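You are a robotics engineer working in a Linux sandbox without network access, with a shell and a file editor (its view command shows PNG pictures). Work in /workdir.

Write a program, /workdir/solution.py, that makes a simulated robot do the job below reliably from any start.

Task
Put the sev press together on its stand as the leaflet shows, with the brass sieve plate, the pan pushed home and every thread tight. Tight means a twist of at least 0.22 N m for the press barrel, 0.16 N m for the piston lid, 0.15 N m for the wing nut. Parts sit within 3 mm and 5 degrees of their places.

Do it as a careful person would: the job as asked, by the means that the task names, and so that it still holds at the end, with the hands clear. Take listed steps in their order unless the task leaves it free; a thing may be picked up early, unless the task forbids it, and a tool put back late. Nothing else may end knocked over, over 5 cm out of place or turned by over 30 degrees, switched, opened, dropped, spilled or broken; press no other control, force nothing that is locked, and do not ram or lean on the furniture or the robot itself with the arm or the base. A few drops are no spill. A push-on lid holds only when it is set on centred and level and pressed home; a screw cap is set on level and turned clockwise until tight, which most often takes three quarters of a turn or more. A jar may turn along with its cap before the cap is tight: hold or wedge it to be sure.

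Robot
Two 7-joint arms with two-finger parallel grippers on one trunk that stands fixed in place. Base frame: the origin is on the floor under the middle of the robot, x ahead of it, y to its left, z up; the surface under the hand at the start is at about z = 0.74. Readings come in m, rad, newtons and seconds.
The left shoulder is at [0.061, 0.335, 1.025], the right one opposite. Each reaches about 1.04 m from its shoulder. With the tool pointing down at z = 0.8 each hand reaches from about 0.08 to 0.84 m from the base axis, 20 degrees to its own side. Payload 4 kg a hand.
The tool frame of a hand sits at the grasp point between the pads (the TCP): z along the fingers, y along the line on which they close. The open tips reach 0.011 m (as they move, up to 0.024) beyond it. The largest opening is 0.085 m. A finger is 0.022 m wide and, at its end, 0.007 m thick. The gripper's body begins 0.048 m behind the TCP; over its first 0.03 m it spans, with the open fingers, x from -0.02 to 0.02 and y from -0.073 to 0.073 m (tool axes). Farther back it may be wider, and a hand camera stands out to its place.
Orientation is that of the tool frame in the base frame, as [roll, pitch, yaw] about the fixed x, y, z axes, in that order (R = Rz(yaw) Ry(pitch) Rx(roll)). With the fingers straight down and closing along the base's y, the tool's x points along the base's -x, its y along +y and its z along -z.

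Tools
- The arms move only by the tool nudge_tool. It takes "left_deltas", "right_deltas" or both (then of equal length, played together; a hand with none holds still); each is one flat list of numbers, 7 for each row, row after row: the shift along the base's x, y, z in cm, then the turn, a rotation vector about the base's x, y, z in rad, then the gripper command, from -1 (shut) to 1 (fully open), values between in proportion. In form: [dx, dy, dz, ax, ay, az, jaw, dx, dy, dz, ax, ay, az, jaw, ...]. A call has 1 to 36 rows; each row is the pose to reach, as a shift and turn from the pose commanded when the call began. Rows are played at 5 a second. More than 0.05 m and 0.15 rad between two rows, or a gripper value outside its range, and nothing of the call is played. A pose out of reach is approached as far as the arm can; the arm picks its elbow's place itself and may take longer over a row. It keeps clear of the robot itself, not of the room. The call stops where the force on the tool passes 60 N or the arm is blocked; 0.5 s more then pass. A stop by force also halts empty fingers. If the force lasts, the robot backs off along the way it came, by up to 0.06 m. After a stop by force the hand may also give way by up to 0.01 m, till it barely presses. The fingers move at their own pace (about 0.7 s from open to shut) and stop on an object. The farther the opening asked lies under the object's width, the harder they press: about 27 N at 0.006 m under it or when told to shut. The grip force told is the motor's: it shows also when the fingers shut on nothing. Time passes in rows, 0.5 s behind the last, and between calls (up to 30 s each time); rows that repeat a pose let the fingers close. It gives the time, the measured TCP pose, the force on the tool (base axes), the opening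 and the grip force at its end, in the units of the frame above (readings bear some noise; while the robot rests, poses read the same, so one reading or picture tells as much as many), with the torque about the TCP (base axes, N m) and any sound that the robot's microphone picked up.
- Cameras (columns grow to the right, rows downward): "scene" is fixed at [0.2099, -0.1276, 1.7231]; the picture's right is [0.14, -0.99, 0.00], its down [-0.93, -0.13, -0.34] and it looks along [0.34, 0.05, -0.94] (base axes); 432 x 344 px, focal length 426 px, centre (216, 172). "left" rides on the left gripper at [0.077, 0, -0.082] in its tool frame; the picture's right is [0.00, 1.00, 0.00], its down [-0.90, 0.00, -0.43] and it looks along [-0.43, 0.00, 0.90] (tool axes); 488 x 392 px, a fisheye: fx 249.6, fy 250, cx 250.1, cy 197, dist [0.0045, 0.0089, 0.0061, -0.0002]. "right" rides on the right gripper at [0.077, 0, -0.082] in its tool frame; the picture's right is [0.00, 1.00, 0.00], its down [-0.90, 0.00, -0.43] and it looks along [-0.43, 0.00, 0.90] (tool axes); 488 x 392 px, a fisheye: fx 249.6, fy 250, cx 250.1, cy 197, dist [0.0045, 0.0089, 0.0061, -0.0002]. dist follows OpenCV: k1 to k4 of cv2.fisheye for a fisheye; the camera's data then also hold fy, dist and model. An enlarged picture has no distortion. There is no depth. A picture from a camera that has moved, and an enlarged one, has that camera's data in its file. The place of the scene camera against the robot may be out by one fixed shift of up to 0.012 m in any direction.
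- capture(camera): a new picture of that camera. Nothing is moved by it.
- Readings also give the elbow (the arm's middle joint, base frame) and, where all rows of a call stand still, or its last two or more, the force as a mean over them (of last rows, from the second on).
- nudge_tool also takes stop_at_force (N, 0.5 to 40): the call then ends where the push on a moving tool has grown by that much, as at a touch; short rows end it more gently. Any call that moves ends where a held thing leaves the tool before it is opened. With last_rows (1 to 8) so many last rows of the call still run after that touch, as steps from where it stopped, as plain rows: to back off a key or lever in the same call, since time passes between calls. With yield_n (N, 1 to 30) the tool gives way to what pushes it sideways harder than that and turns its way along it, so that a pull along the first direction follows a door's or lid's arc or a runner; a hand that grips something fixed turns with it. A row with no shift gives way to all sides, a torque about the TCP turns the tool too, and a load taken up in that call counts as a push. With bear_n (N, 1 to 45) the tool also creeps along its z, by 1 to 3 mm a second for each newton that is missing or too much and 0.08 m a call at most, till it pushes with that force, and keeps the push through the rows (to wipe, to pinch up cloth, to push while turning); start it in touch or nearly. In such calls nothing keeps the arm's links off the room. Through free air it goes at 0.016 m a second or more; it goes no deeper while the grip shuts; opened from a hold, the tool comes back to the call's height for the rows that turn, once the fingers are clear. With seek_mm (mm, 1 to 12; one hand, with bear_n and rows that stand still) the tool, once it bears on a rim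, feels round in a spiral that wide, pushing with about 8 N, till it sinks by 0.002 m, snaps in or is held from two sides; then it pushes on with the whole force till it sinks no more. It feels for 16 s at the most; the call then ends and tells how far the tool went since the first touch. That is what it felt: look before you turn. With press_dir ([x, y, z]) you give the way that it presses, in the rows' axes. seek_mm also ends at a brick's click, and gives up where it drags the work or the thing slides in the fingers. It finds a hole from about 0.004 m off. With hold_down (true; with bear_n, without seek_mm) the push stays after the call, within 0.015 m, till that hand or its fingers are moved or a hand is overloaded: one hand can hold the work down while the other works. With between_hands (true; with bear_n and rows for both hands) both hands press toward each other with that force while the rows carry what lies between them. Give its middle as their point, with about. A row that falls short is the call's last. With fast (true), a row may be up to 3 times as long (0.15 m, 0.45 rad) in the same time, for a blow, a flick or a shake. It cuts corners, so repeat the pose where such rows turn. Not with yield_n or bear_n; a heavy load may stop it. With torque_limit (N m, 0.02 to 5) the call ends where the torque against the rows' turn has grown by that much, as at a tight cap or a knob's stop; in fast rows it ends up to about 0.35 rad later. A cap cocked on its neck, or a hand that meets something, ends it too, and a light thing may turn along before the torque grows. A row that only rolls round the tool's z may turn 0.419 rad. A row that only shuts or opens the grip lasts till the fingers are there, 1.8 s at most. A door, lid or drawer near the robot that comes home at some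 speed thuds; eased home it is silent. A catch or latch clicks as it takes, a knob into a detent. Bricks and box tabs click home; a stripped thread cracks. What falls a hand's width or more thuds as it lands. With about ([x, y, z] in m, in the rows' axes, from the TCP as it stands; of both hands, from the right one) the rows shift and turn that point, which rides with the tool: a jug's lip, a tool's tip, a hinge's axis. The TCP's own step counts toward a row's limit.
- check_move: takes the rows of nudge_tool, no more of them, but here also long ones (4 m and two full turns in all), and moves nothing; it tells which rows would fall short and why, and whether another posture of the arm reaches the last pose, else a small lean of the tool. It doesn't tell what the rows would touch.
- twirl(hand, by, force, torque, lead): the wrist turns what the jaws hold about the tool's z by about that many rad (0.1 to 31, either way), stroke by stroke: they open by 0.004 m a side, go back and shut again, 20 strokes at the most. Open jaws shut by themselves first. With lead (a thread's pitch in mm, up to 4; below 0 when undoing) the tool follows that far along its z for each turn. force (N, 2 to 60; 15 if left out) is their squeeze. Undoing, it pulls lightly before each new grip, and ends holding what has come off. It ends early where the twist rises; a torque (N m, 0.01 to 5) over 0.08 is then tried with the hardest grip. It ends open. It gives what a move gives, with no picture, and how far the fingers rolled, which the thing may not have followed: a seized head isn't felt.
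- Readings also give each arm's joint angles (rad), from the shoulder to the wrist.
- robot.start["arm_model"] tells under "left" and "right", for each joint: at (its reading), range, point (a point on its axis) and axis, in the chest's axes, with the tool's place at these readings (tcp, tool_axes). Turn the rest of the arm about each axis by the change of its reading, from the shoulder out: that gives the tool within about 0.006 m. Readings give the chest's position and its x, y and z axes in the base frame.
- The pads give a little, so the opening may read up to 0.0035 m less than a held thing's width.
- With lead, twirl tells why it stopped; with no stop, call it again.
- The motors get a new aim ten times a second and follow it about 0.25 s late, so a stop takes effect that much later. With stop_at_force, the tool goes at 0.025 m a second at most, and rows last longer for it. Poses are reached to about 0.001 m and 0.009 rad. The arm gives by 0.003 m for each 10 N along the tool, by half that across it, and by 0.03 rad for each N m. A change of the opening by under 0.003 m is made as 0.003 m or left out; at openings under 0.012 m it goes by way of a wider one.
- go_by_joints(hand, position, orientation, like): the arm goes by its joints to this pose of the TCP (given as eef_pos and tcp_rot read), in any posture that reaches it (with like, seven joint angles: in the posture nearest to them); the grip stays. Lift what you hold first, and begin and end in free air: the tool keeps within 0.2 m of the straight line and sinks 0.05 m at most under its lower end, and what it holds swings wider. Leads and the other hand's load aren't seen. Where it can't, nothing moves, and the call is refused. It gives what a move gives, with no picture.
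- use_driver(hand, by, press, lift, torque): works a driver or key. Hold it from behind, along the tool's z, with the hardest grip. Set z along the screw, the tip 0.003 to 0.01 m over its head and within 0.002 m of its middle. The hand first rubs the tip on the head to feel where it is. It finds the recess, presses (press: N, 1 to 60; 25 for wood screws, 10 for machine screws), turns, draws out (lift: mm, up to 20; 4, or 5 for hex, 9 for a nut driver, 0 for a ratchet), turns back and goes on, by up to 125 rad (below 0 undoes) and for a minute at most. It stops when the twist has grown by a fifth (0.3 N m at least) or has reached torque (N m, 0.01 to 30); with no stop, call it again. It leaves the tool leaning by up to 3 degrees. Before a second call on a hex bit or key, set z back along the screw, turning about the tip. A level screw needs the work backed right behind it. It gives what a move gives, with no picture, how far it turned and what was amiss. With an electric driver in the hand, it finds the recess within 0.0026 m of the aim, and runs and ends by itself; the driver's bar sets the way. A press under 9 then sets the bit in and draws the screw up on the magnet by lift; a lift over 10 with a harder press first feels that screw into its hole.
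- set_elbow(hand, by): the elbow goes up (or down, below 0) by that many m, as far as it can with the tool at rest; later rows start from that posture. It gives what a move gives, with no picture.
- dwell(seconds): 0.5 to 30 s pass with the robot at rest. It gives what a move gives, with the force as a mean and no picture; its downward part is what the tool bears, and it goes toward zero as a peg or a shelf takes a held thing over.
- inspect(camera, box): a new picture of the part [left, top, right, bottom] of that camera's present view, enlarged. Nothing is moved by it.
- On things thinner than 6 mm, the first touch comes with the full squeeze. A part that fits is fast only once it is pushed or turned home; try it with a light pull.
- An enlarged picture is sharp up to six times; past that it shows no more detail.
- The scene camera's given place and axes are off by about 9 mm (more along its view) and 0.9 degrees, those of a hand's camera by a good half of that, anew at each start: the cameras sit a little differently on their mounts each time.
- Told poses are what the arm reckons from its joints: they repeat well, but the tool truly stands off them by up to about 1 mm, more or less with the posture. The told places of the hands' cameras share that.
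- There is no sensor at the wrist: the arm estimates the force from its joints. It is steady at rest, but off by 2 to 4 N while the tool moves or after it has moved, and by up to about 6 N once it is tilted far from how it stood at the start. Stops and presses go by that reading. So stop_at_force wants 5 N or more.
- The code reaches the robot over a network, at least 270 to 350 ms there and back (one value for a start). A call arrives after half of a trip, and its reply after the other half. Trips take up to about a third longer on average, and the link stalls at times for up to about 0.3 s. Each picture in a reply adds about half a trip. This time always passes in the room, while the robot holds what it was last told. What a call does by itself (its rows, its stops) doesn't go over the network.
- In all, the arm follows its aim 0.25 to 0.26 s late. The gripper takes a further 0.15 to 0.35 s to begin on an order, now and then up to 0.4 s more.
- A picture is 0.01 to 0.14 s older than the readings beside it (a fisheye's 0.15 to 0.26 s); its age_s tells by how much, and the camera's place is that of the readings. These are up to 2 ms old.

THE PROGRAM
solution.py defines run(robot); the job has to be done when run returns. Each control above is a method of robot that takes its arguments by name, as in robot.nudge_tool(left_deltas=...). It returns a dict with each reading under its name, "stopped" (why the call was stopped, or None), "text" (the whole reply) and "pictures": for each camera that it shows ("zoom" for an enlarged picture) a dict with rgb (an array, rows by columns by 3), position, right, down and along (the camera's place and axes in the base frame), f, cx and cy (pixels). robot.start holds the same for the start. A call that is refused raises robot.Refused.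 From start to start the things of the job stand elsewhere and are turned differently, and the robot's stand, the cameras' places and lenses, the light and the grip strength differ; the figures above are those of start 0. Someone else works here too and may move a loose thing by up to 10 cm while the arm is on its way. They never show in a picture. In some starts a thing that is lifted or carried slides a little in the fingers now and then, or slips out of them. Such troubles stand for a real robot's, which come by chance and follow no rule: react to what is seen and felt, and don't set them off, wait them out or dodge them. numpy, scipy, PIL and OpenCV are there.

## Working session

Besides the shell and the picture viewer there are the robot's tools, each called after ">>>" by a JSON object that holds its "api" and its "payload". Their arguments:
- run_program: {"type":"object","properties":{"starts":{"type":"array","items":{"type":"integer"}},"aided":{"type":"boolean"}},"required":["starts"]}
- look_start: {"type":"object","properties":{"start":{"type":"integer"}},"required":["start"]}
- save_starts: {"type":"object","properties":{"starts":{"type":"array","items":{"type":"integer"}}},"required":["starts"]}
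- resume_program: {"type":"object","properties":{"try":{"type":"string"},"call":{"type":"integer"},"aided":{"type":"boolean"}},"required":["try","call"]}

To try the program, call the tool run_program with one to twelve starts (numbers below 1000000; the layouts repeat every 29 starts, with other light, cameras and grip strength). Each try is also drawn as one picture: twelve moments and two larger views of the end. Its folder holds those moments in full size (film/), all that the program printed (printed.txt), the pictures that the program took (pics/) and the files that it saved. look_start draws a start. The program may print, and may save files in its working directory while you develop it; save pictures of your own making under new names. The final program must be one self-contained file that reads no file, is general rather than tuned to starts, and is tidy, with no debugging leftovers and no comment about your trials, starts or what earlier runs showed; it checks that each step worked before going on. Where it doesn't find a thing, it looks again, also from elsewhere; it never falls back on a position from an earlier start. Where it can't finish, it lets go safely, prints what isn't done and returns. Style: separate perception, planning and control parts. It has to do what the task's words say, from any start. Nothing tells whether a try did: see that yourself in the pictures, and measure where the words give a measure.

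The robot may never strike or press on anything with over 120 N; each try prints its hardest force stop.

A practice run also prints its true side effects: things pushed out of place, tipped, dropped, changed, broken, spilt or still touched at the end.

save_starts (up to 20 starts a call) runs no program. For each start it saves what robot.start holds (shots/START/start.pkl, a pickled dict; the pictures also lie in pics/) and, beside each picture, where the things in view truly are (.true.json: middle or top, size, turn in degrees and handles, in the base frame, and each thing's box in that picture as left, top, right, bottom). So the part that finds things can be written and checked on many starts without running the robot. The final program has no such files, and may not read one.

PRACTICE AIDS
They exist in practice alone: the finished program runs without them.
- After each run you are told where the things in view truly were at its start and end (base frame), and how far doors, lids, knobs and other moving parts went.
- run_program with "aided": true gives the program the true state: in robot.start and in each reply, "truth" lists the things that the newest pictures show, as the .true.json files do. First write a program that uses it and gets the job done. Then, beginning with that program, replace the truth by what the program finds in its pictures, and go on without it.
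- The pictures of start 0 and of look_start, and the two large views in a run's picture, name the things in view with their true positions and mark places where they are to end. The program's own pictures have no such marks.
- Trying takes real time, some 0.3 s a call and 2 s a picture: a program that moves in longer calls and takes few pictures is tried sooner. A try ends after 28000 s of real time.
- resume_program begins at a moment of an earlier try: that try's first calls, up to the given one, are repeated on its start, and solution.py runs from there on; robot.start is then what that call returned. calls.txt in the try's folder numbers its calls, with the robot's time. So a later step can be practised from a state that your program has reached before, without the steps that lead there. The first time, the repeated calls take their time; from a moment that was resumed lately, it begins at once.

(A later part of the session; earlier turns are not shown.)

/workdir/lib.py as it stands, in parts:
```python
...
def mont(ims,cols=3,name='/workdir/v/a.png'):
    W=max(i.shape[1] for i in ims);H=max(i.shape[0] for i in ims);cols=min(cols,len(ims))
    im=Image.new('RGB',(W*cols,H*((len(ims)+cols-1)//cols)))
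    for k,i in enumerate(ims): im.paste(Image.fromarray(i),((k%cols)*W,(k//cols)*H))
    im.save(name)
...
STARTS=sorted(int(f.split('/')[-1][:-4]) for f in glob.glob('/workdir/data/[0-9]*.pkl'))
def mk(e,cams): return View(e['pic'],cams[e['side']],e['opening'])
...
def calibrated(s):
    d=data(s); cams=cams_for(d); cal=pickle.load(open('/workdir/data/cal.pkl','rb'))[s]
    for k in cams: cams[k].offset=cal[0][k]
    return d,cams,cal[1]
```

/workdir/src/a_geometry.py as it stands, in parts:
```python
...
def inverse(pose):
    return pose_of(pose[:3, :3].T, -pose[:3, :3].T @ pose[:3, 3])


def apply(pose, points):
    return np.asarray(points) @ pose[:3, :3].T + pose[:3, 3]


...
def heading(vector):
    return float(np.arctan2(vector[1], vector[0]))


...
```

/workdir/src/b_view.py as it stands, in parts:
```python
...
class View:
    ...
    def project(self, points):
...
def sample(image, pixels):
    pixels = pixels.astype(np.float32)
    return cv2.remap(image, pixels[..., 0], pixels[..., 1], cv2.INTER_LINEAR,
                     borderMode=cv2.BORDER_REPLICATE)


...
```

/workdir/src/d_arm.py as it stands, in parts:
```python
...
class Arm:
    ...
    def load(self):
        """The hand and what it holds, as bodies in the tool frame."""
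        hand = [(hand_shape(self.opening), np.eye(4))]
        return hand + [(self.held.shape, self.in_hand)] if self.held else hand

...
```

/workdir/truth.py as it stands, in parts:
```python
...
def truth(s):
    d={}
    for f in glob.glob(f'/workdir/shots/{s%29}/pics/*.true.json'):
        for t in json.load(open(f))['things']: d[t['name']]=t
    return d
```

```bash
cd /workdir; cat src/b_view.py
```

```text
# ======================================================================================
# Perception
# ======================================================================================

LOOSE = (0.01, 0.01, 0.01, 0.3, 0.3, 0.3)
RESTING = (0.01, 0.01, 0.001, 0.01, 0.01, 0.2)


class Camera:
    """What has been learnt about one camera: its offset on its mount, how its told place differs
    from what the tool's readings give, and its colour cast."""

    def __init__(self):
        self.offset = np.eye(4)
        self.drift = np.zeros(3)
        self.count = 0
        self.gains = np.ones(3, np.float32)

    def compare(self, picture, tool):
        self.count += 1
        self.drift += (apply(tool, MOUNT[:3, 3]) - picture["position"] - self.drift) / self.count

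    def balance(self, rgb):
        """Takes the pale table top, which fills most of the picture, as grey."""
        pixels = cv2.blur(rgb, (5, 5))[::3, ::3].reshape(-1, 3).astype(np.float32) + 1
        pixels = pixels[pixels.min(axis=1) > np.percentile(pixels.min(axis=1), 60)]
        tint = np.median(pixels / pixels.mean(axis=1, keepdims=True), axis=0)
        self.gains = (1 / tint).astype(np.float32)


def ramp(values, low, high):
    return np.clip((values - low) / (high - low), 0, 1)


class View:
    """One picture with its camera's pose, its material maps and the fingers that block it."""

    def __init__(self, picture, camera, opening=None):
        axes = np.column_stack([picture[name] for name in ("right", "down", "along")])
        self.told = pose_of(Rotation.from_matrix(axes).as_matrix(), picture["position"])
        self.camera = camera
        self.blockers = [] if opening is None else [(finger_shape(opening), self.tool)]
        self.focal = np.array([picture["f"], picture.get("fy", picture["f"])])
        self.middle = np.array([picture["cx"], picture["cy"]]) - 0.5
        self.lens = picture["dist"] if picture.get("model") == "fisheye" else None
        self.raw = picture["rgb"]
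        self.size = np.array(self.raw.shape[1::-1])
        self.rgb = self.raw.astype(np.float32) / 255 * camera.gains
        self._cache = {}

    @property
    def pose(self):
        return shift(*self.camera.drift) @ self.told @ self.camera.offset

    @property
    def tool(self):
        """The tool's pose when the picture was taken; it is steadier than the readings."""
        return shift(*self.camera.drift) @ self.told @ inverse(MOUNT)

    @property
    def eye(self):
        return self.pose[:3, 3]

    def project(self, points):
        local = apply(inverse(self.pose), points)
        if self.lens is None:
            return local[..., :2] / np.maximum(local[..., 2:], 1e-3) * self.focal + self.middle
        spread = np.linalg.norm(local[..., :2], axis=-1, keepdims=True)
        angle = np.arctan2(spread, local[..., 2:])
        bent = angle * (1 + sum(k * angle ** (2 * n + 2) for n, k in enumerate(self.lens)))
        return unit(local[..., :2]) * bent * self.focal + self.middle

    def inside(self, pixels, margin=3):
        within = np.all((pixels >= margin) & (pixels <= self.size - 1 - margin), axis=-1)
        if self.lens is not None:
            within &= np.linalg.norm(pixels - self.size / 2, axis=-1) < 0.54 * self.size[0]
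        return within

    def sees(self, points, others=()):
        """Which points lie in the picture and are not hidden by the hand or by other bodies."""
        visible = self.inside(self.project(points))
        for shape, pose in self.blockers + list(others):
            back = inverse(pose)
            eye = apply(back, self.eye)
            rays = apply(back, points[visible]) - eye
            depth = np.linalg.norm(rays, axis=1)
            visible[visible] = shape.entry(eye, rays / depth[:, None]) > depth - 1.5 * MM
        return visible

    def pixels_per_metre(self, point):
        return self.focal[0] / np.linalg.norm(point - self.eye)

    def share(self, material):
        """How much each pixel's colour looks like the material, from 0 to 1."""
        if material not in self._cache:
            red, green, blue = cv2.split(cv2.GaussianBlur(self.rgb, (0, 0), 0.8) + 0.02)
            yellow = (green - blue) / (green + blue)
            warm = (red - green) / (red + green)
            if material == BRASS:
                matt = ramp(yellow, 0.26, 0.38) * ramp(warm, 0.42, 0.34)
                shine = ramp(yellow, 0.05, 0.10) * ramp(warm, 0.055, 0.03) * ramp(green, 0.7, 0.85)
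                share = np.maximum(matt, shine) * ramp(warm, -0.08, -0.04)
            elif material == GREEN:
                share = ramp(-warm, 0.06, 0.13) * ramp(yellow, -0.03, 0.02)
            elif material == RED:
                share = ramp(warm - yellow, 0.06, 0.13) * ramp(warm, 0.1, 0.16)
            elif material == WOOD:
                share = ramp(yellow, 0.05, 0.10) * ramp(yellow, 0.38, 0.26) * ramp(warm, 0.03, 0.08)
            elif material == BLACK:
                share = ramp(red + green + blue, 0.9, 0.6) * ramp(np.hypot(yellow, warm), 0.25, 0.15)
            else:
                share = ramp(np.hypot(yellow, warm), 0.12, 0.07)
            self._cache[material] = share
        return self._cache[material]

    def slopes(self, blur):
        """Brightness and colour gradients at a blur, relative to the local brightness."""
        blur = float(2 ** (np.round(2 * np.log2(max(blur, 1.0))) / 2))
        if ("slopes", blur) not in self._cache:
            mix = np.array([[0.3, 0.55, 0.15], [1.2, -1.2, 0], [0.5, 0.7, -1.2]], np.float32)
            image = cv2.GaussianBlur(self.rgb @ mix.T, (0, 0), blur)
            light = cv2.GaussianBlur(image[..., 0], (0, 0), 2 * blur)[..., None] + 0.1
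            gain = 2.5 * np.hypot(blur, 1.0) / 8 / light
            self._cache["slopes", blur] = [cv2.Sobel(image, -1, *d) * gain for d in ((1, 0), (0, 1))]
        return self._cache["slopes", blur]

    def ridges(self, blur):
        """Edge strength from 0 to 1 for each of six directions across the edge."""
        blur = float(2 ** (np.round(2 * np.log2(max(blur, 1.0))) / 2))
        if ("ridges", blur) not in self._cache:
            gx, gy = self.slopes(blur)
            response = np.array([edge_response(gx, gy, *level(a)[:2].astype(np.float32))
                                 for a in np.arange(6) * np.pi / 6])
            self._cache["ridges", blur] = response / (response + 0.15)
        return self._cache["ridges", blur]


def edge_response(gx, gy, nx, ny):
    """How much stronger the gradient is along the direction n than across it."""
    return np.sqrt(np.maximum(((gx * nx + gy * ny) ** 2 - (gy * nx - gx * ny) ** 2).sum(axis=-1), 0))


def sample(image, pixels):
    pixels = pixels.astype(np.float32)
    return cv2.remap(image, pixels[..., 0], pixels[..., 1], cv2.INTER_LINEAR,
                     borderMode=cv2.BORDER_REPLICATE)


@dataclass
class Matches:
    """Picture edges found beside a shape's edges: how far across each lies and how well it suits."""
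    view: View
    edges: Edges
    local: np.ndarray
    across: np.ndarray
    offsets: np.ndarray
    strength: np.ndarray

    def residuals(self, pose, width):
        """Per sample: the remaining gap to the picture's edge, and the weight of that gap."""
        moved = apply(inverse(self.view.pose) @ pose, self.edges.points) - self.local
        gaps = self.offsets - np.sum(moved * self.across, axis=1, keepdims=True)
        likely = self.strength * np.exp(-0.5 * (gaps / width) ** 2)
        total = likely.sum(axis=1)
        weight = total / (total + 0.15) * np.where(self.edges.contour, 1.0, 0.35)
        return (likely * gaps).sum(axis=1) / np.maximum(total, 1e-9), weight

    def jacobian(self, pose, pivot):
        """How the gaps close as the shape shifts and turns about a pivot (base axes)."""
        across = self.across @ self.view.pose[:3, :3].T
        return np.hstack([across, np.cross(apply(pose, self.edges.points) - pivot, across)])


def colour_step(material, inner, outer):
    """How well the colours on both sides of an outline suit a thing of this material."""
    if material in (STEEL, PAPER):
        return 0.15 + inner * (0.85 - 0.3 * outer)
    return 0.2 + 0.8 * np.maximum(inner - outer, 0)


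def match_edges(view, shape, pose, reach, others=(), every=1):
    """Searches the picture across each visible edge of the shape, up to reach on either side."""
    edges = shape.seen_from(apply(inverse(pose), view.eye), every)
    edges = edges.take(view.sees(apply(pose, edges.points), others))
    if len(edges.points) < 4:
        return None
    points, across = apply(pose, edges.points), edges.across @ pose[:3, :3].T
    scale = view.pixels_per_metre(points.mean(axis=0))
    blur = max(1.0, reach * scale / 9)
    count = max(4, int(reach * scale / (0.7 * blur)))
    steps = np.linspace(-1, 1, 2 * count + 1) * max(reach, 3 / scale)
    pixels = view.project(points[:, None] + steps[:, None] * across[:, None])
    along = view.project(points + MM * unit(np.cross(across, points - view.eye))) - pixels[:, count]
    tx, ty = unit(along).T[:, :, None, None]
    gx, gy = (sample(slope, pixels) for slope in view.slopes(blur))
    response = edge_response(gx, gy, -ty, tx)
    strength = response / (response + 0.15) * (response > 0.04) * view.inside(pixels)
    for material in np.unique(edges.material):
        rows = edges.material == material
        share = np.pad(sample(view.share(material), pixels[rows]), ((0, 0), (3, 3)), mode="edge")
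        inner, outer = share[:, :-6], share[:, 6:]
        strength[rows] *= np.where(edges.outline[rows, None], colour_step(material, inner, outer), 0.5)
    left, middle, right = response[:, :-2], response[:, 1:-1], response[:, 2:]
    peaks = strength[:, 1:-1] * ((middle > left) & (middle >= right))
    between = 0.5 * (left - right) / np.minimum(left - 2 * middle + right, -1e-6)
    offsets = steps[1:-1] + np.clip(between, -0.5, 0.5) * (steps[1] - steps[0])
    best = np.argsort(-peaks, axis=1)[:, :4]
    back = inverse(view.pose)
    return Matches(view, edges, apply(back, points), across @ back[:3, :3].T,
                   np.take_along_axis(offsets, best, 1), np.take_along_axis(peaks, best, 1))


def stepped(pose, step, pivot):
    return shift(*step[:3]) @ turn(step[3:], pivot) @ pose




def refine(shape, pose, views, reaches, others=(), spread=LOOSE, axes=np.eye(3), cameras=(), anchors=()):
    """Fits a pose to the edges in the views, searching up to each reach (mm) in turn.

    spread tells how far the pose may be off along and about the axes. The given cameras' offsets
    are fitted too; anchors are (view, shape, pose) of bodies whose places are known.
    """
    size = 6 + 6 * len(cameras)
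    frame = np.kron(np.eye(2), axes)
    prior = np.diag(np.tile([0.01] * 3 + [0.015] * 3, size // 6) ** -2.0)
    prior[:6, :6] = frame @ np.diag(np.asarray(spread, float) ** -2) @ frame.T
    moved = np.zeros(size)
    for reach in np.array(reaches) * MM:
        every = 1 + int(reach / shape.step / 2)
        found = [(match_edges(view, shape, pose, reach, others, every), None) for view in views]
        found += [(match_edges(view, body, place, reach), place) for view, body, place in anchors]
        for width in (reach / 2, reach / 3, reach / 4):
            pivot = apply(pose, shape.centre)
            normal, pull = prior.copy(), -prior @ moved
            for matches, place in found:
                if matches is None:
                    continue
                gaps, weights = matches.residuals(pose if place is None else place, width)
                weights *= 60 / max(len(gaps), 60) / (width ** 2 + (0.3 * MM) ** 2)
                rows = np.zeros((len(gaps), size))
                if place is None:
                    rows[:, :6] = matches.jacobian(pose, pivot)
                if matches.view.camera in cameras:
                    first = 6 + 6 * cameras.index(matches.view.camera)
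                    rows[:, first:first + 6] = -np.hstack([matches.across, np.cross(matches.local, matches.across)])
                normal += rows.T @ (rows * weights[:, None])
                pull += rows.T @ (gaps * weights)
            step = np.linalg.solve(normal, pull)
            moved += step
            pose = stepped(pose, step[:6], pivot)
            for camera, part in zip(cameras, step[6:].reshape(-1, 6)):
                camera.offset = camera.offset @ stepped(np.eye(4), part, np.zeros(3))
    return pose


def agreement(shape, pose, views, others=(), width=0.7 * MM):
    """How much of the shape's visible outline the views bear out, from 0 to 1."""
    scores = []
    for view in views:
        matches = match_edges(view, shape, pose, 2 * width, others)
        if matches is not None and matches.edges.outline.sum() >= 6:
            best = (matches.strength * np.exp(-0.5 * (matches.offsets / width) ** 2)).max(axis=1)
            weights = np.where(matches.edges.outline, 1.0, 0.15)
            scores.append(np.average(best, weights=weights))
    return float(np.mean(scores)) if scores else 0.0


@functools.lru_cache(maxsize=None)
def outline_from(shape, direction):
    edges = shape.seen_from(shape.centre + max(0.27, 2 * shape.radius) * unit(direction))
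    chosen = np.flatnonzero(edges.outline)
    return edges.take(chosen[np.linspace(0, len(chosen) - 1, 64).astype(int)])


def scan(view, shape, poses, offsets, cell):
    """Scores the outline at each pose, shifted by each offset; also gives the share in sight."""
    eyes = [apply(inverse(pose), view.eye) - shape.centre for pose in poses]
    outlines = [outline_from(shape, tuple(np.round(6 * unit(eye)))) for eye in eyes]
    points = np.vstack([apply(pose, edges.points) for pose, edges in zip(poses, outlines)])
    across = np.vstack([edges.across @ pose[:3, :3].T for pose, edges in zip(poses, outlines)])
    materials = np.concatenate([edges.material for edges in outlines])
    visible = view.sees(points)
    scores = np.zeros((len(points), len(offsets)), np.float32)
    for material in np.unique(materials[visible]):
        rows = visible & (materials == material)
        pixels = view.project(points[rows])
        rates = np.stack([view.project(points[rows] + MM * axis) - pixels for axis in (X, Y, Z)], axis=1) / MM
        outward = view.project(points[rows] + cell * across[rows]) - pixels
        places = pixels[:, None] + offsets @ rates
        ridges = view.ridges(0.6 * cell * view.pixels_per_metre(points[rows][0]))
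        sector = np.round(np.arctan2(outward[:, 1], outward[:, 0]) * 6 / np.pi).astype(int) % 6
        column, row = np.moveaxis(np.clip(np.round(places), 0, view.size - 1).astype(int), -1, 0)
        inner, outer = (sample(view.share(material), places + side * outward[:, None]) for side in (-1, 1))
        scores[rows] = ridges[sector[:, None], row, column] * colour_step(material, inner, outer)
    return scores.reshape(len(poses), -1, len(offsets)).mean(axis=1), visible.reshape(len(poses), -1).mean(axis=1)


def search(thing, views, middle, radius, cell, heights, count):
    """The best few resting poses of a thing round a point, as (score, pose)."""
    poses = []
    for rest, turns in thing.rests:
        steps = max(1, int(turns * thing.shape.radius * 2 * np.pi / (3 * cell))) if turns else 1
        poses += [shift(*middle[:2], TABLE) @ turn(Z * 2 * np.pi * turns * k / steps) @ rest for k in range(steps)]
    line = np.arange(-int(radius / cell), int(radius / cell) + 1) * cell
    offsets = np.array(list(itertools.product(line, line, heights)))
    scans = [scan(view, thing.shape, poses, offsets, cell) for view in views]
    total = sum(scores for scores, _ in scans) / (sum(seen for _, seen in scans)[:, None] + 0.15)
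    found = []
    for k in np.argsort(-total.max(axis=1)):
        pose = shift(*offsets[total[k].argmax()]) @ poses[k]
        if all(thing.turn_between(pose, other) > 0.45 for _, other in found):
            found.append((float(total[k].max()), pose))
            if len(found) == count:
                break
    return found


def sightings(thing, views, area):
    """Likely poses of a thing in overview pictures of an area (two corners), best first."""
    cell = float(np.clip(thing.shape.radius / 15, 0.002, 0.005))
    line = np.arange(-1, 1, 0.004 / (0.03 + thing.shape.radius)) * (0.03 + thing.shape.radius)
    patch = np.array(list(itertools.product(line, line, [0])))
    found = []
    for x, y in itertools.product(*(np.arange(low + 0.03, high + 0.03, 0.06) for low, high in zip(*area))):
        middle = np.array([x, y, TABLE + 0.015])
        ring = middle + 0.05 * np.array([level(angle) for angle in range(6)])
        view = max(views, key=lambda v: v.sees(ring).sum() ** 2 * v.pixels_per_metre(middle))
        pixels = view.project(middle + patch)[None]
        traces = sample(view.share(thing.colour), pixels) * sample(view.ridges(1).max(axis=0), pixels)
        if view.sees(ring).sum() >= 3 and np.sum(traces * view.inside(pixels) > 0.25) >= 3:
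            found += search(thing, [view], middle, 0.032, cell, [thing.lift / 2], 1)
    kept = []
    for score, pose in sorted(found, key=lambda entry: -entry[0]):
        centre = apply(pose, thing.shape.centre)
        if all(np.linalg.norm(centre - apply(other, thing.shape.centre)) > 0.03 for other in kept):
            kept.append(pose)
    return kept


def recognise(thing, views, middle, others=(), radius=0.016):
    """The pose near a point that fits close views best, with its agreement."""
    cell = float(np.clip(thing.shape.radius / 20, 0.0015, 0.005))
    heights = np.linspace(0, thing.lift, 1 + round(thing.lift / 0.005))
    reaches = (3 * cell / MM, 2 * cell / MM, 2.5, 1.5, 1.2)
    spread = LOOSE if thing.lift else RESTING
    poses = [refine(thing.shape, pose, views, reaches, others, spread)
             for _, pose in search(thing, views, middle, radius, cell, heights, 5)]
    width = 0.7 * MM + thing.shape.radius / 150
    return max(((agreement(thing.shape, pose, views, others, width), pose) for pose in poses),
               key=lambda entry: entry[0])
```

```bash
cd /workdir; cat src/c_reach.py src/d_arm.py
```

```text
# ======================================================================================
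# Planning
# ======================================================================================

ROOM = (-0.75, 0.53)
DETOURS = ((0, 0), (0.09, 0), (0.13, 0), (0.09, 0.05), (0.17, 0), (0.13, 0.06), (0.24, 0), (0.17, 0.1),
           (0.24, 0.05), (0.24, 0.12), (0.24, 0.2), (0.3, 0.12), (0.3, 0.25), (0.05, 0), (0.05, 0.05))


class Kinematics:
    """An arm's posture for a tool pose, with the elbow at the top of its circle."""

    def __init__(self, model, chest):
        points = np.array(model["point"])
        self.shoulder = np.array([*points[0, :2], points[1, 2]]) + chest
        self.upper = np.linalg.norm(points[3] - points[1])
        self.fore = np.linalg.norm(points[5] - points[3])
        self.hand = np.linalg.norm(model["tcp"] - points[5])
        self.outward = np.sign(self.shoulder[1])

    def posture(self, poses):
        """The elbow's place, the wrist's distance, and the forearm twist, wrist bend and roll."""
        poses = np.asarray(poses)
        tool_x, tool_z = poses[..., :3, 0], poses[..., :3, 2]
        wrist = poses[..., :3, 3] - self.hand * tool_z
        span = np.linalg.norm(wrist - self.shoulder, axis=-1, keepdims=True)
        along = (wrist - self.shoulder) / span
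        hinge = unit(np.cross(Z, along))
        foot = (self.upper ** 2 - self.fore ** 2 + span ** 2) / (2 * span)
        rise = np.sqrt(np.maximum(self.upper ** 2 - foot ** 2, 0))
        elbow = self.shoulder + foot * along + rise * np.cross(along, hinge)
        forearm = unit(wrist - elbow)
        pitch_axis = unit(np.cross(forearm, tool_z))
        twist = np.arctan2(np.sum(np.cross(hinge, pitch_axis) * forearm, -1), np.sum(hinge * pitch_axis, -1))
        bend = np.arccos(np.clip(np.sum(forearm * tool_z, -1), -1, 1))
        roll = np.arctan2(-np.sum(pitch_axis * tool_x, -1), np.sum(np.cross(tool_z, pitch_axis) * tool_x, -1))
        return elbow, span[..., 0], twist, bend, roll

    def roll(self, poses):
        return self.posture(poses)[4]

    def slack(self, poses, any_roll=False):
        """How far the poses are inside the reach: in m, with 0.1 m for each rad of joint travel."""
        _, span, twist, bend, roll = self.posture(poses)
        angles = [2.3 - np.abs(twist), bend - 0.4, 1.92 - bend, 2.7 - np.abs(roll) * (not any_roll)]
        return np.min([self.upper + self.fore - 0.011 - span, span - 0.3, 0.1 * np.min(angles, axis=0)], axis=0)

    def joints(self, pose):
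        elbow, span, twist, bend, roll = self.posture(pose)
        upper = elbow - self.shoulder
        ahead = unit((pose[:3, 3] - self.hand * pose[:3, 2] - self.shoulder) * [1, 1, 0])
        crook = np.arccos((span ** 2 - self.upper ** 2 - self.fore ** 2) / (2 * self.upper * self.fore))
        angles = [-self.outward * heading(ahead), np.arctan2(upper @ ahead, upper[2]), 0.0, crook,
                  self.outward * twist, bend, self.outward * roll]
        return [float(angle) for angle in angles]

    def blend(self, start, end):
        """Poses from start to end, rolling the way round that keeps the last joint off its stop."""
        tilt = swing(start[:3, 2], end[:3, 2])
        rest = inverse(turn(tilt) @ start) @ end
        spin = heading(rest[:3, 0])
        for _ in range(2):
            travel = np.linalg.norm(end[:3, 3] - start[:3, 3])
            count = int(max(travel / 0.03, np.hypot(spin, np.linalg.norm(tilt)) / 0.11)) + 1
            path = np.array([turn(tilt * t) @ start @ turn(Z * spin * t) for t in np.linspace(0, 1, count + 1)])
            path[:, :3, 3] = np.linspace(start[:3, 3], end[:3, 3], count + 1)
            rolls = self.roll(path)
            wraps = np.round((np.unwrap(rolls)[-1] - rolls[-1]) / (2 * np.pi))
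            if not wraps:
                break
            spin -= 2 * np.pi * wraps
        return path[1:]


def straight(start, end, step=0.03):
    """Poses along the short way from start to end."""
    rotvec = rotvec_between(start, end)
    travel = end[:3, 3] - start[:3, 3]
    count = int(max(np.linalg.norm(travel) / step, np.linalg.norm(rotvec) / 0.11)) + 1
    return np.array([shift(*(travel * t)) @ turn(rotvec * t, start[:3, 3]) @ start
                     for t in np.linspace(0, 1, count + 1)[1:]])


def clearance(moving, obstacles, limit=0.03):
    """The least distance of the moving bodies from the obstacles, the table and the room."""
    for shape, pose in moving:
        corners = apply(pose, shape.corners)
        limit = min(limit, corners[:, 2].min() - TABLE, ROOM[1] - corners[:, 1].max(),
                    corners[:, 1].min() - ROOM[0])
        for obstacle in obstacles:
            limit = gap_between((shape, pose), obstacle, limit)
    return limit


def carried(load, pose):
    return [(shape, pose @ offset) for shape, offset in load]


def route(kinematics, start, goal, load, obstacles):
    """A clear path for the tool and its load, lifted and drawn in as far as needed, or None."""
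    ends = min(clearance(carried(load, pose), obstacles) for pose in (start, goal))
    slack = min(0.0, *kinematics.slack([start, goal])) - 0.004
    far = np.linalg.norm(goal[:2, 3] - start[:2, 3]) > 0.1 or np.linalg.norm(rotvec_between(start, goal)) > 0.6
    floors = [min(shape.lowest(pose) for shape, pose in carried(load, end)) for end in (start, goal)]

    def via(pose, rise, pull):
        inward = unit((kinematics.shoulder - pose[:3, 3]) * [1, 1, 0])
        return shift(*(pull * inward + max(rise, 0) * Z)) @ pose

    for height, pull in DETOURS:
        if far and not height:
            continue
        stops = [via(pose, TABLE + height - floor, pull) for pose, floor in zip((start, goal), floors)]
        stops = [start] + [stop for stop, end in zip(stops, (start, goal)) if not np.allclose(stop, end)] + [goal]
        path = np.concatenate([kinematics.blend(a, b) for a, b in itertools.pairwise(stops)])
        if kinematics.slack(path).min() < slack:
            continue
        away = np.minimum(*(np.linalg.norm(path[:, :3, 3] - end[:3, 3], axis=1) for end in (start, goal)))
        needed = np.minimum(0.02, 0.7 * ends - 0.001 + 0.15 * away)
        if all(clearance(carried(load, pose), obstacles, 0.021) >= least for pose, least in zip(path, needed)):
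            return path
    return None


@functools.lru_cache(maxsize=None)
def sight_lines():
    """Tool axes, and rays of the hand's camera that pass clear of the fingers, for viewing."""
    axes, rays, costs = [], [], []
    for azimuth, lean, bearing, aside in itertools.product(
            np.arange(24) * np.pi / 12, (0, 0.2, 0.4, -0.2), (0.05, 0.25, 0.42), (0, 0.35, -0.35)):
        axes.append(turn(Z * azimuth) @ DOWN @ turn(-Y * lean))
        rays.append(unit([-np.sin(bearing), np.sin(aside), np.cos(bearing)]))
        costs.append(0.5 * abs(lean) + 0.4 * abs(aside) + 0.3 * abs(bearing - 0.3))
    return np.array(axes), np.array(rays), np.array(costs)


def viewpoints(kinematics, start, point, distance, slant, eyes=()):
    """Reachable tool poses that view the point at about this slant and from a new side, best first."""
    poses, rays, costs = (values.copy() for values in sight_lines())
    sight = np.einsum("nij,nj->ni", poses[:, :3, :3], rays)
    poses[:, :3, 3] = point - distance * sight - poses[:, :3, :3] @ MOUNT[:3, 3]
    costs += 3 * np.abs(np.arccos(-sight[:, 2]) - slant)
    costs += np.linalg.norm(poses[:, :3, 3] - start[:3, 3], axis=1)
    costs += 0.15 * np.abs(kinematics.roll(poses) - kinematics.roll(start))
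    for eye in eyes:
        costs += 4 * np.maximum(0.85 - np.arccos(np.clip(sight @ unit(point - eye), -1, 1)), 0)
    order = [k for k in np.argsort(costs)]
    reachable = kinematics.slack(poses) > 0.005
    return [(costs[k], poses[k]) for k in order if reachable[k]]


# ======================================================================================
# Control
# ======================================================================================

class Trouble(Exception):
    """A step did not work out."""


class Arm:
    """One arm with its gripper and its camera."""

    def __init__(self, robot, side):
        self.robot, self.side = robot, side
        self.reply = robot.start
        self.kinematics = Kinematics(robot.start["arm_model"][side], robot.start["chest position"])
        self.camera = Camera()
        self.overview = View(robot.start["pictures"][side], self.camera)
        self.jaw = WIDEST
        self.held = None
        self.in_hand = None
        place = np.array([0.42, 0.38 * self.kinematics.outward, 1.06])
        self.rest = shift(*place) @ turn(Z * np.pi) @ DOWN

    def reading(self, name):
        return np.array(self.reply[f"{self.side}_{name}"])

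    @property
    def pose(self):
        return pose_of(Rotation.from_euler("xyz", self.reading("tcp_rot")).as_matrix(), self.reading("eef_pos"))

    @property
    def opening(self):
        return float(self.reading("opening"))

    @property
    def load(self):
        """The hand and what it holds, as bodies in the tool frame."""
        hand = [(hand_shape(self.opening), np.eye(4))]
        return hand + [(self.held.shape, self.in_hand)] if self.held else hand

    def send(self, path, **options):
        """Plays up to 36 poses as one call and returns why it stopped early, if it did."""
        start = self.pose
        jaw = float(np.clip(2 * self.jaw / WIDEST - 1, -1, 1))
        rows = [[*(100 * (pose[:3, 3] - start[:3, 3])), *rotvec_between(start, pose), jaw] for pose in path]
        self.reply = self.robot.nudge_tool(**{f"{self.side}_deltas": np.ravel(rows).tolist()}, **options)
        return self.reply["stopped"]

    def follow(self, path):
        """Moves along a path through free air."""
        while len(path):
            turns = [np.linalg.norm(rotvec_between(self.pose, pose)) for pose in path[:36]]
            count = max(1, int(np.argmax(np.append(turns, np.pi) > 1.9)))
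            stopped = self.send(path[:count])
            if stopped:
                raise Trouble(f"the {self.side} arm was stopped: {stopped}")
            goal, path = path[count - 1], path[count:]
            if np.linalg.norm(goal[:3, 3] - self.pose[:3, 3]) > 0.008 or np.linalg.norm(rotvec_between(goal, self.pose)) > 0.04:
                raise Trouble(f"the {self.side} arm fell short")
            self.raise_elbow()

    def raise_elbow(self):
        top = self.kinematics.posture(self.pose)[0]
        if np.linalg.norm(top - self.reading("elbow")) > 0.05:
            self.reply = self.robot.set_elbow(hand=self.side, by=0.3)

    def unwind(self, pose):
        """Goes to a pose in free air by the joints, into the posture that the plans count on."""
        angles = Rotation.from_matrix(pose[:3, :3]).as_euler("xyz")
        self.reply = self.robot.go_by_joints(hand=self.side, position=pose[:3, 3].tolist(),
                                             orientation=angles.tolist(), like=self.kinematics.joints(pose))

    def set_jaw(self, opening):
        self.jaw = min(opening, WIDEST)
        self.send([self.pose])

    def picture(self, point=None, radius=0.0):
        """A view from the hand's camera: all of it, or enlarged on a ball round a point."""
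        if point is None:
            picture = self.robot.capture(camera=self.side)["pictures"][self.side]
        else:
            point = apply(self.overview.tool @ inverse(self.pose), point)
            size = self.overview.size
            half = np.clip(radius * self.overview.pixels_per_metre(point), size[0] / 12, size[1] / 2 - 1)
            middle = np.clip(self.overview.project(point), half, size - half)
            window = np.round(np.concatenate([middle - half, middle + half])).astype(int).tolist()
            picture = self.robot.inspect(camera=self.side, box=window)["pictures"]["zoom"]
        self.camera.compare(picture, self.pose)
        return View(picture, self.camera, self.opening)
```

```bash
cd /workdir; cat lib.py t1.py t3.py x/gather.py build.py truth.py
```

```text
import pickle,glob,sys,time
exec(''.join(open(p).read() for p in sorted(glob.glob('/workdir/src/*.py'))))
from PIL import Image
def overlay(view,items,sc=1.5,text=None):
    im=cv2.resize(view.raw,None,fx=sc,fy=sc,interpolation=cv2.INTER_CUBIC)
    for k,(shape,pose) in enumerate(items):
        e=shape.seen_from(apply(inverse(pose),view.eye))
        e=e.take(view.sees(apply(pose,e.points),items[:k]+items[k+1:]))
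        for u,o,c in zip((view.project(apply(pose,e.points))+0.5)*sc-0.5,e.outline,e.contour):
            cv2.circle(im,(int(u[0]*16),int(u[1]*16)),12,(255,0,255) if o else (0,200,255) if c else (255,60,0),-1,cv2.LINE_AA,4)
    if text: cv2.putText(im,text,(3,14),0,0.45,(255,255,255),3);cv2.putText(im,text,(3,14),0,0.45,(0,0,0),1)
    return im
def mont(ims,cols=3,name='/workdir/v/a.png'):
    W=max(i.shape[1] for i in ims);H=max(i.shape[0] for i in ims);cols=min(cols,len(ims))
    im=Image.new('RGB',(W*cols,H*((len(ims)+cols-1)//cols)))
    for k,i in enumerate(ims): im.paste(Image.fromarray(i),((k%cols)*W,(k//cols)*H))
    im.save(name)
def data(s): return pickle.load(open(f'/workdir/data/{s}.pkl','rb'))
STARTS=sorted(int(f.split('/')[-1][:-4]) for f in glob.glob('/workdir/data/[0-9]*.pkl'))
def mk(e,cams): return View(e['pic'],cams[e['side']],e['opening'])
def cams_for(d):
    cams={s:Camera() for s in('left','right')}
    for s in cams: cams[s].balance([e for e in d['views'] if e['tag']=='survey' and e['side']==s][0]['pic']['rgb'])
    for e in d['views']: cams[e['side']].compare(e['pic'],e['tool'])
    return cams
def shares(v):
    im=np.zeros(v.rgb.shape,np.float32)
    for m,c in ((BRASS,(1,1,0)),(GREEN,(0,1,0)),(RED,(1,0,0)),(WOOD,(.2,.2,.9)),(STEEL,(.3,.3,.3))): im+=v.share(m)[...,None]*np.float32(c)
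    return (np.clip(im,0,1)*255).astype(np.uint8)
NAMES={'stand':'press stand','large board':'cup and plate board','small board':'barrel board','leaflet':'press leaflet','pan':'catch pan','cup':'lugged cup','sieve plate':'brass sieve plate','slot plate':'steel slot plate','barrel':'press barrel','lid':'piston lid','crank':'crank','wing nut':'wing nut'}
def calibrated(s):
    d=data(s); cams=cams_for(d); cal=pickle.load(open('/workdir/data/cal.pkl','rb'))[s]
    for k in cams: cams[k].offset=cal[0][k]
    return d,cams,cal[1]
from lib import *
out={}
for s in STARTS:
    d=data(s); cams=cams_for(d); T={t.name:t for t in press_things()}; st=T['stand']; tr=d['truth']['press stand']
    line=f'{s}'
    for side in cams:
        t0=time.time()
        vs=[mk(e,cams) for e in d['views'] if e['tag']=='cal' and e['side']==side]
        sv=[mk(e,cams) for e in d['views'] if e['tag']=='survey' and e['side']==side]
        pads=[(View(e['pic'],cams[side]),Shape(pad_prisms(e['opening']),1.5),View(e['pic'],cams[side]).tool) for e in d['views'] if e['tag']=='pads' and e['side']==side]
        c=apply(sightings(st,sv,((0.3,-0.6),(0.95,0.5)))[0],st.shape.centre)
        best=(0,)
        for sc,pose in search(st,vs,c,0.025,0.007,[0],1):
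            cams[side].offset=np.eye(4)
            pose=refine(st.shape,pose,vs,(16,12,9,6,4,3),spread=RESTING,cameras=[cams[side]],anchors=pads)
            pose=refine(st.shape,pose,vs,(2,1.5,1,1),spread=(.01,.01,.001,.005,.005,.2),cameras=[cams[side]],anchors=pads)
            a=agreement(st.shape,pose,vs); line+=f' {sc:.2f}>{a:.2f}'
            if a>best[0]: best=(a,pose,cams[side].offset)
        a,pose,cams[side].offset=best
        m=np.array([(inverse(e['tool'])@View(e['pic'],cams[side]).told)[:3,3] for e in d['views'] if e['side']==side])
        line+=f" sight {np.linalg.norm((c-tr['centre'])[:2])*1e3:.0f} dpos {((apply(pose,[.0275,0,.037])-tr['centre'])*1e3).round(1)} mount sd {m.std(0).max()*1e3:.2f} {time.time()-t0:.1f}s |"
    print(line)
    out[s]=({k:c.offset for k,c in cams.items()},pose)
pickle.dump(out,open('data/cal.pkl','wb'))
from lib import *
things=press_things()
for s in map(int,sys.argv[1:]) if sys.argv[1:] else STARTS:
    d,cams,sp=calibrated(s); sv=[mk(e,cams) for e in d['views'] if e['tag']=='survey']; line=f'{s}:'; t0=time.time(); res={}
    for th in things[1:]:
        tr=d['truth'].get(NAMES[th.name])
        if th.name in('leaflet',): continue
        c=sightings(th,sv,((0.3,-0.6),(0.92,0.48)))
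        e=[np.linalg.norm((apply(p,th.shape.centre)-tr['centre'])[:2]) for p in c]
        k=int(np.argmin(e)) if e else -1
        line+=f' {th.name.split()[0]} #{k} {e[k]*1e3:.0f}'
        vs=[mk(x,cams) for x in d['views'] if x['tag']==NAMES[th.name]] or sv
        a,p=recognise(th,vs,apply(c[k],th.shape.centre)); res[th.name]=p
        line+=f" a{a:.2f} e{np.linalg.norm(apply(p,th.shape.centre)-tr['centre'])*1e3:.1f} t{np.degrees(np.arccos(p[2,2]))-tr['tilt']:.0f};"
    print(line,f'{time.time()-t0:.0f}s',flush=True); pickle.dump(res,open(f'data/found{s}.pkl','wb'))
import pickle,sys,time
def run(robot):
    arms={s:Arm(robot,s) for s in('left','right')}
    T={t['name']:t for t in robot.start['truth']}
    data={'start':{s:robot.start['pictures'][s] for s in arms},'views':[]}
    class Spy:
        def __getattr__(s,n):
            f=getattr(robot,n)
            if not callable(f): return f
            def g(**k):
                r=f(**k)
                for t in r.get('truth') or []: T[t['name']]=t
                if r.get('pictures'): Spy.last=list(r['pictures'].values())[0]
                return r
            return g
    for a in arms.values(): a.robot=Spy(); a.unwind(a.rest)
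    def obstacles(arm):
        o=[(hand_shape(.085),b.pose) for b in arms.values() if b is not arm]
        lf=[v for k,v in T.items() if 'leaf' in k]
        x=lf[0]['centre'][0]-0.11 if lf else 0.77
        o.append((WALL,shift(x,0,TABLE))); o.append((LOW,shift(0,0,TABLE)))
        return o
    WALL=Shape([box((0,200),(-330,330),(0,270),PAPER)],20); LOW=Shape([box((350,950),(-600,600),(0,80),PAPER)],20)
    def shoot(arm,tag,p=None,r=0):
        v=arm.picture(p,r); data['views'].append(dict(tag=tag,side=arm.side,pic=Spy.last,tool=arm.pose,opening=arm.opening,q=arm.reading('joint angles'))); return v
    def goto(arm,cands):
        for c,p in cands:
            if clearance(carried(arm.load,p),obstacles(arm))<0.015: continue
            path=route(arm.kinematics,arm.pose,p,arm.load,obstacles(arm))
            if path is not None:
                try: arm.follow(path)
                except Trouble as e: print('TROUBLE',e,p[:3,3],arm.reading('joint angles'),arm.kinematics.joints(p),arm.reply['text'][-300:]); arm.unwind(arm.rest); continue
                return True
        print('no view'); return False
    for arm in arms.values():
        k=arm.kinematics; o=k.outward
        for x,y,az in ((0.56,0.27 if o>0 else -0.36,-o*np.pi/2),(0.53,0.02*o,-o*np.pi/2)):
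            goto(arm,[(0,shift(x,y,1.04)@turn(Z*az)@DOWN)]); shoot(arm,'survey')
        c=np.array(T['press stand']['centre']); eyes=[]
        for i,(dist,slant,roll) in enumerate(((.24,.6,-2.2),(.3,.1,-1.1),(.23,.55,0),(.21,.1,1.1),(.24,.6,2.2),(.32,.7,1.5))):
            cands=viewpoints(k,arm.pose,c,dist,slant)
            cands.sort(key=lambda e:e[0]+2*abs(k.roll(e[1])-roll*o))
            if goto(arm,cands): shoot(arm,'cal',c,0.105)
        for w in (0.06,0.02):
            arm.set_jaw(w); shoot(arm,'pads',apply(arm.pose,[0,0,0.005]),0.05 if w>.03 else .035)
        arm.set_jaw(WIDEST)
        names=['catch pan','lugged cup','brass sieve plate','steel slot plate'] if o>0 else ['press barrel','piston lid','crank','wing nut']
        for n in names:
            c=np.array(T[n]['centre']); eyes=[]
            for j in range(2 if 'steel' not in n else 1):
                if goto(arm,viewpoints(k,arm.pose,c,0.23,0.5,eyes)):
                    eyes.append(shoot(arm,n,c+np.random.randn(3)*[.006,.006,0],0.085 if 'pan' in n else 0.07).eye)
        goto(arm,[(0,arm.rest)])
    data['truth']=T
    pickle.dump(data,open('data.pkl','wb')); print('clock',arm.reply['clock'])
import sys,glob
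parts=sorted(glob.glob('/workdir/src/*.py'))
src=''.join(open(p).read() for p in parts)
for tail in sys.argv[1:]: src+='\n\n'+open(tail).read()
open('/workdir/solution.py','w').write(src)
print(len(src.splitlines()),'lines')
import json,glob
def truth(s):
    d={}
    for f in glob.glob(f'/workdir/shots/{s%29}/pics/*.true.json'):
        for t in json.load(open(f))['things']: d[t['name']]=t
    return d
```

View /workdir/start0/pics/000_scene.png

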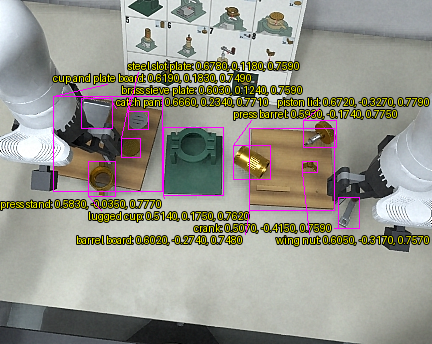

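```bash
cd /workdir; python -c "
from truth import truth
for k,v in truth(0).items(): print(k,{a:b for a,b in v.items() if a not in('name','box')})
"; ls runs; ls runs/011*|head -30; ls v
```

```text
press stand {'centre': [0.583, -0.035, 0.777], 'size': [0.14, 0.155, 0.074], 'yaw': -85.0, 'tilt': 0, 'foot_top_z': [0.74, 0.814]}
catch pan {'centre': [0.666, 0.234, 0.771], 'size': [0.081, 0.104, 0.042], 'yaw': -95.0, 'tilt': 0, 'foot_top_z': [0.75, 0.792]}
lugged cup {'centre': [0.514, 0.175, 0.762], 'size': [0.086, 0.058, 0.024], 'yaw': -169.0, 'tilt': 0, 'foot_top_z': [0.75, 0.774]}
brass sieve plate {'centre': [0.603, 0.124, 0.759], 'size': [0.049, 0.049, 0.003], 'yaw': -95.0, 'tilt': 0, 'foot_top_z': [0.758, 0.761]}
crank {'centre': [0.507, -0.415, 0.759], 'size': [0.081, 0.02, 0.038], 'yaw': -22.0, 'tilt': 0, 'foot_top_z': [0.74, 0.778]}
press barrel {'centre': [0.593, -0.174, 0.775], 'size': [0.05, 0.05, 0.075], 'yaw': 136.0, 'tilt': 90, 'foot_top_z': [0.75, 0.8]}
piston lid {'centre': [0.672, -0.327, 0.779], 'size': [0.059, 0.059, 0.08], 'yaw': -161.0, 'tilt': 90, 'foot_top_z': [0.75, 0.809]}
wing nut {'centre': [0.605, -0.317, 0.757], 'size': [0.036, 0.015, 0.021], 'yaw': -98.0, 'tilt': 90, 'foot_top_z': [0.75, 0.765]}
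barrel board {'centre': [0.602, -0.274, 0.748], 'size': [0.2, 0.2, 0.017], 'yaw': -87.0, 'tilt': 0, 'foot_top_z': [0.74, 0.757]}
cup and plate board {'centre': [0.619, 0.183, 0.749], 'size': [0.22, 0.22, 0.018], 'yaw': -95.0, 'tilt': 0, 'foot_top_z': [0.74, 0.758]}
steel slot plate {'centre': [0.678, 0.118, 0.759], 'size': [0.049, 0.049, 0.003], 'yaw': -95.0, 'tilt': 0, 'foot_top_z': [0.758, 0.761]}
002_start1
004_start0
005_start0
006_start0
007_start0
008_start0
009_start3
010_start0
010_start4
011_start13
011_start17
011_start18
011_start19
011_start2
011_start20
011_start21
011_start23
011_start25
011_start6
011_start7
011_start8
runs/011_start13:
calls.txt
data.pkl
film
film.png
pics
printed.txt
solution.py

runs/011_start17:
calls.txt
data.pkl
film
film.png
pics
printed.txt
solution.py

runs/011_start18:
calls.txt
data.pkl
film
film.png
pics
printed.txt
solution.py

runs/011_start19:
calls.txt
data.pkl
a.png
b.png
m0.png
m1.png
```

```bash
cd /workdir; cat > t4.py <<'E'
from lib import *
ims=[]
for s in STARTS:
    d,cams,sp=calibrated(s); res=pickle.load(open(f'data/found{s}.pkl','rb')); p=res['barrel']
    row=[]
    for x in d['views']:
        if x['tag']=='press barrel':
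            v=mk(x,cams); a=heading(apply(inverse(p),v.eye))
            ang=a+np.linspace(-1.1,1.1,110); z=np.linspace(0,.075,150)
            pts=np.stack([np.cos(ang)[None]*.025+0*z[:,None],np.sin(ang)[None]*.025+0*z[:,None],z[:,None]+0*ang[None]],-1)
            row.append(sample(v.raw,v.project(apply(p,pts))))
    ims.append(np.hstack(row))
    n=res['wing nut']; c=res['crank']; print(s,'nut up',n[2,:3].round(2),'crank up',c[2,:3].round(2),'lid',res['lid'][2,2].round(2))
mont(ims,5)
E
OMP_NUM_THREADS=1 python t4.py
```

```text
0 nut up [ 0.01  1.   -0.02] crank up [ 0.   -0.01  1.  ] lid 0.0
2 nut up [0.01 1.   0.01] crank up [-0.27  0.96  0.02] lid -0.01
4 nut up [0. 1. 0.] crank up [-0.    0.01  1.  ] lid -0.43
6 nut up [-0.42  0.91  0.08] crank up [ 0.13 -0.94 -0.32] lid 1.0
7 nut up [0.02 1.   0.  ] crank up [-0.09  0.06  0.99] lid 0.01
8 nut up [-0.01  1.    0.  ] crank up [-0. -0.  1.] lid -0.0
13 nut up [-0.01  1.    0.01] crank up [-0.    0.01  1.  ] lid 0.01
17 nut up [-0.29  0.96  0.03] crank up [-0.   -0.01  1.  ] lid -0.0
18 nut up [ 0.01  1.   -0.  ] crank up [0.19 0.06 0.98] lid 0.0
19 nut up [0.38 0.91 0.18] crank up [ 0. -0.  1.] lid 0.0
20 nut up [-0.    0.87 -0.49] crank up [-0.1  -0.99  0.05] lid 0.0
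21 nut up [ 0.  1. -0.] crank up [-0.    0.01  1.  ] lid -0.0
23 nut up [ 0.27 -0.12  0.95] crank up [ 0.04 -0.16  0.99] lid -0.4
25 nut up [ 0.  1. -0.] crank up [-0.2   0.15  0.97] lid 0.0
```

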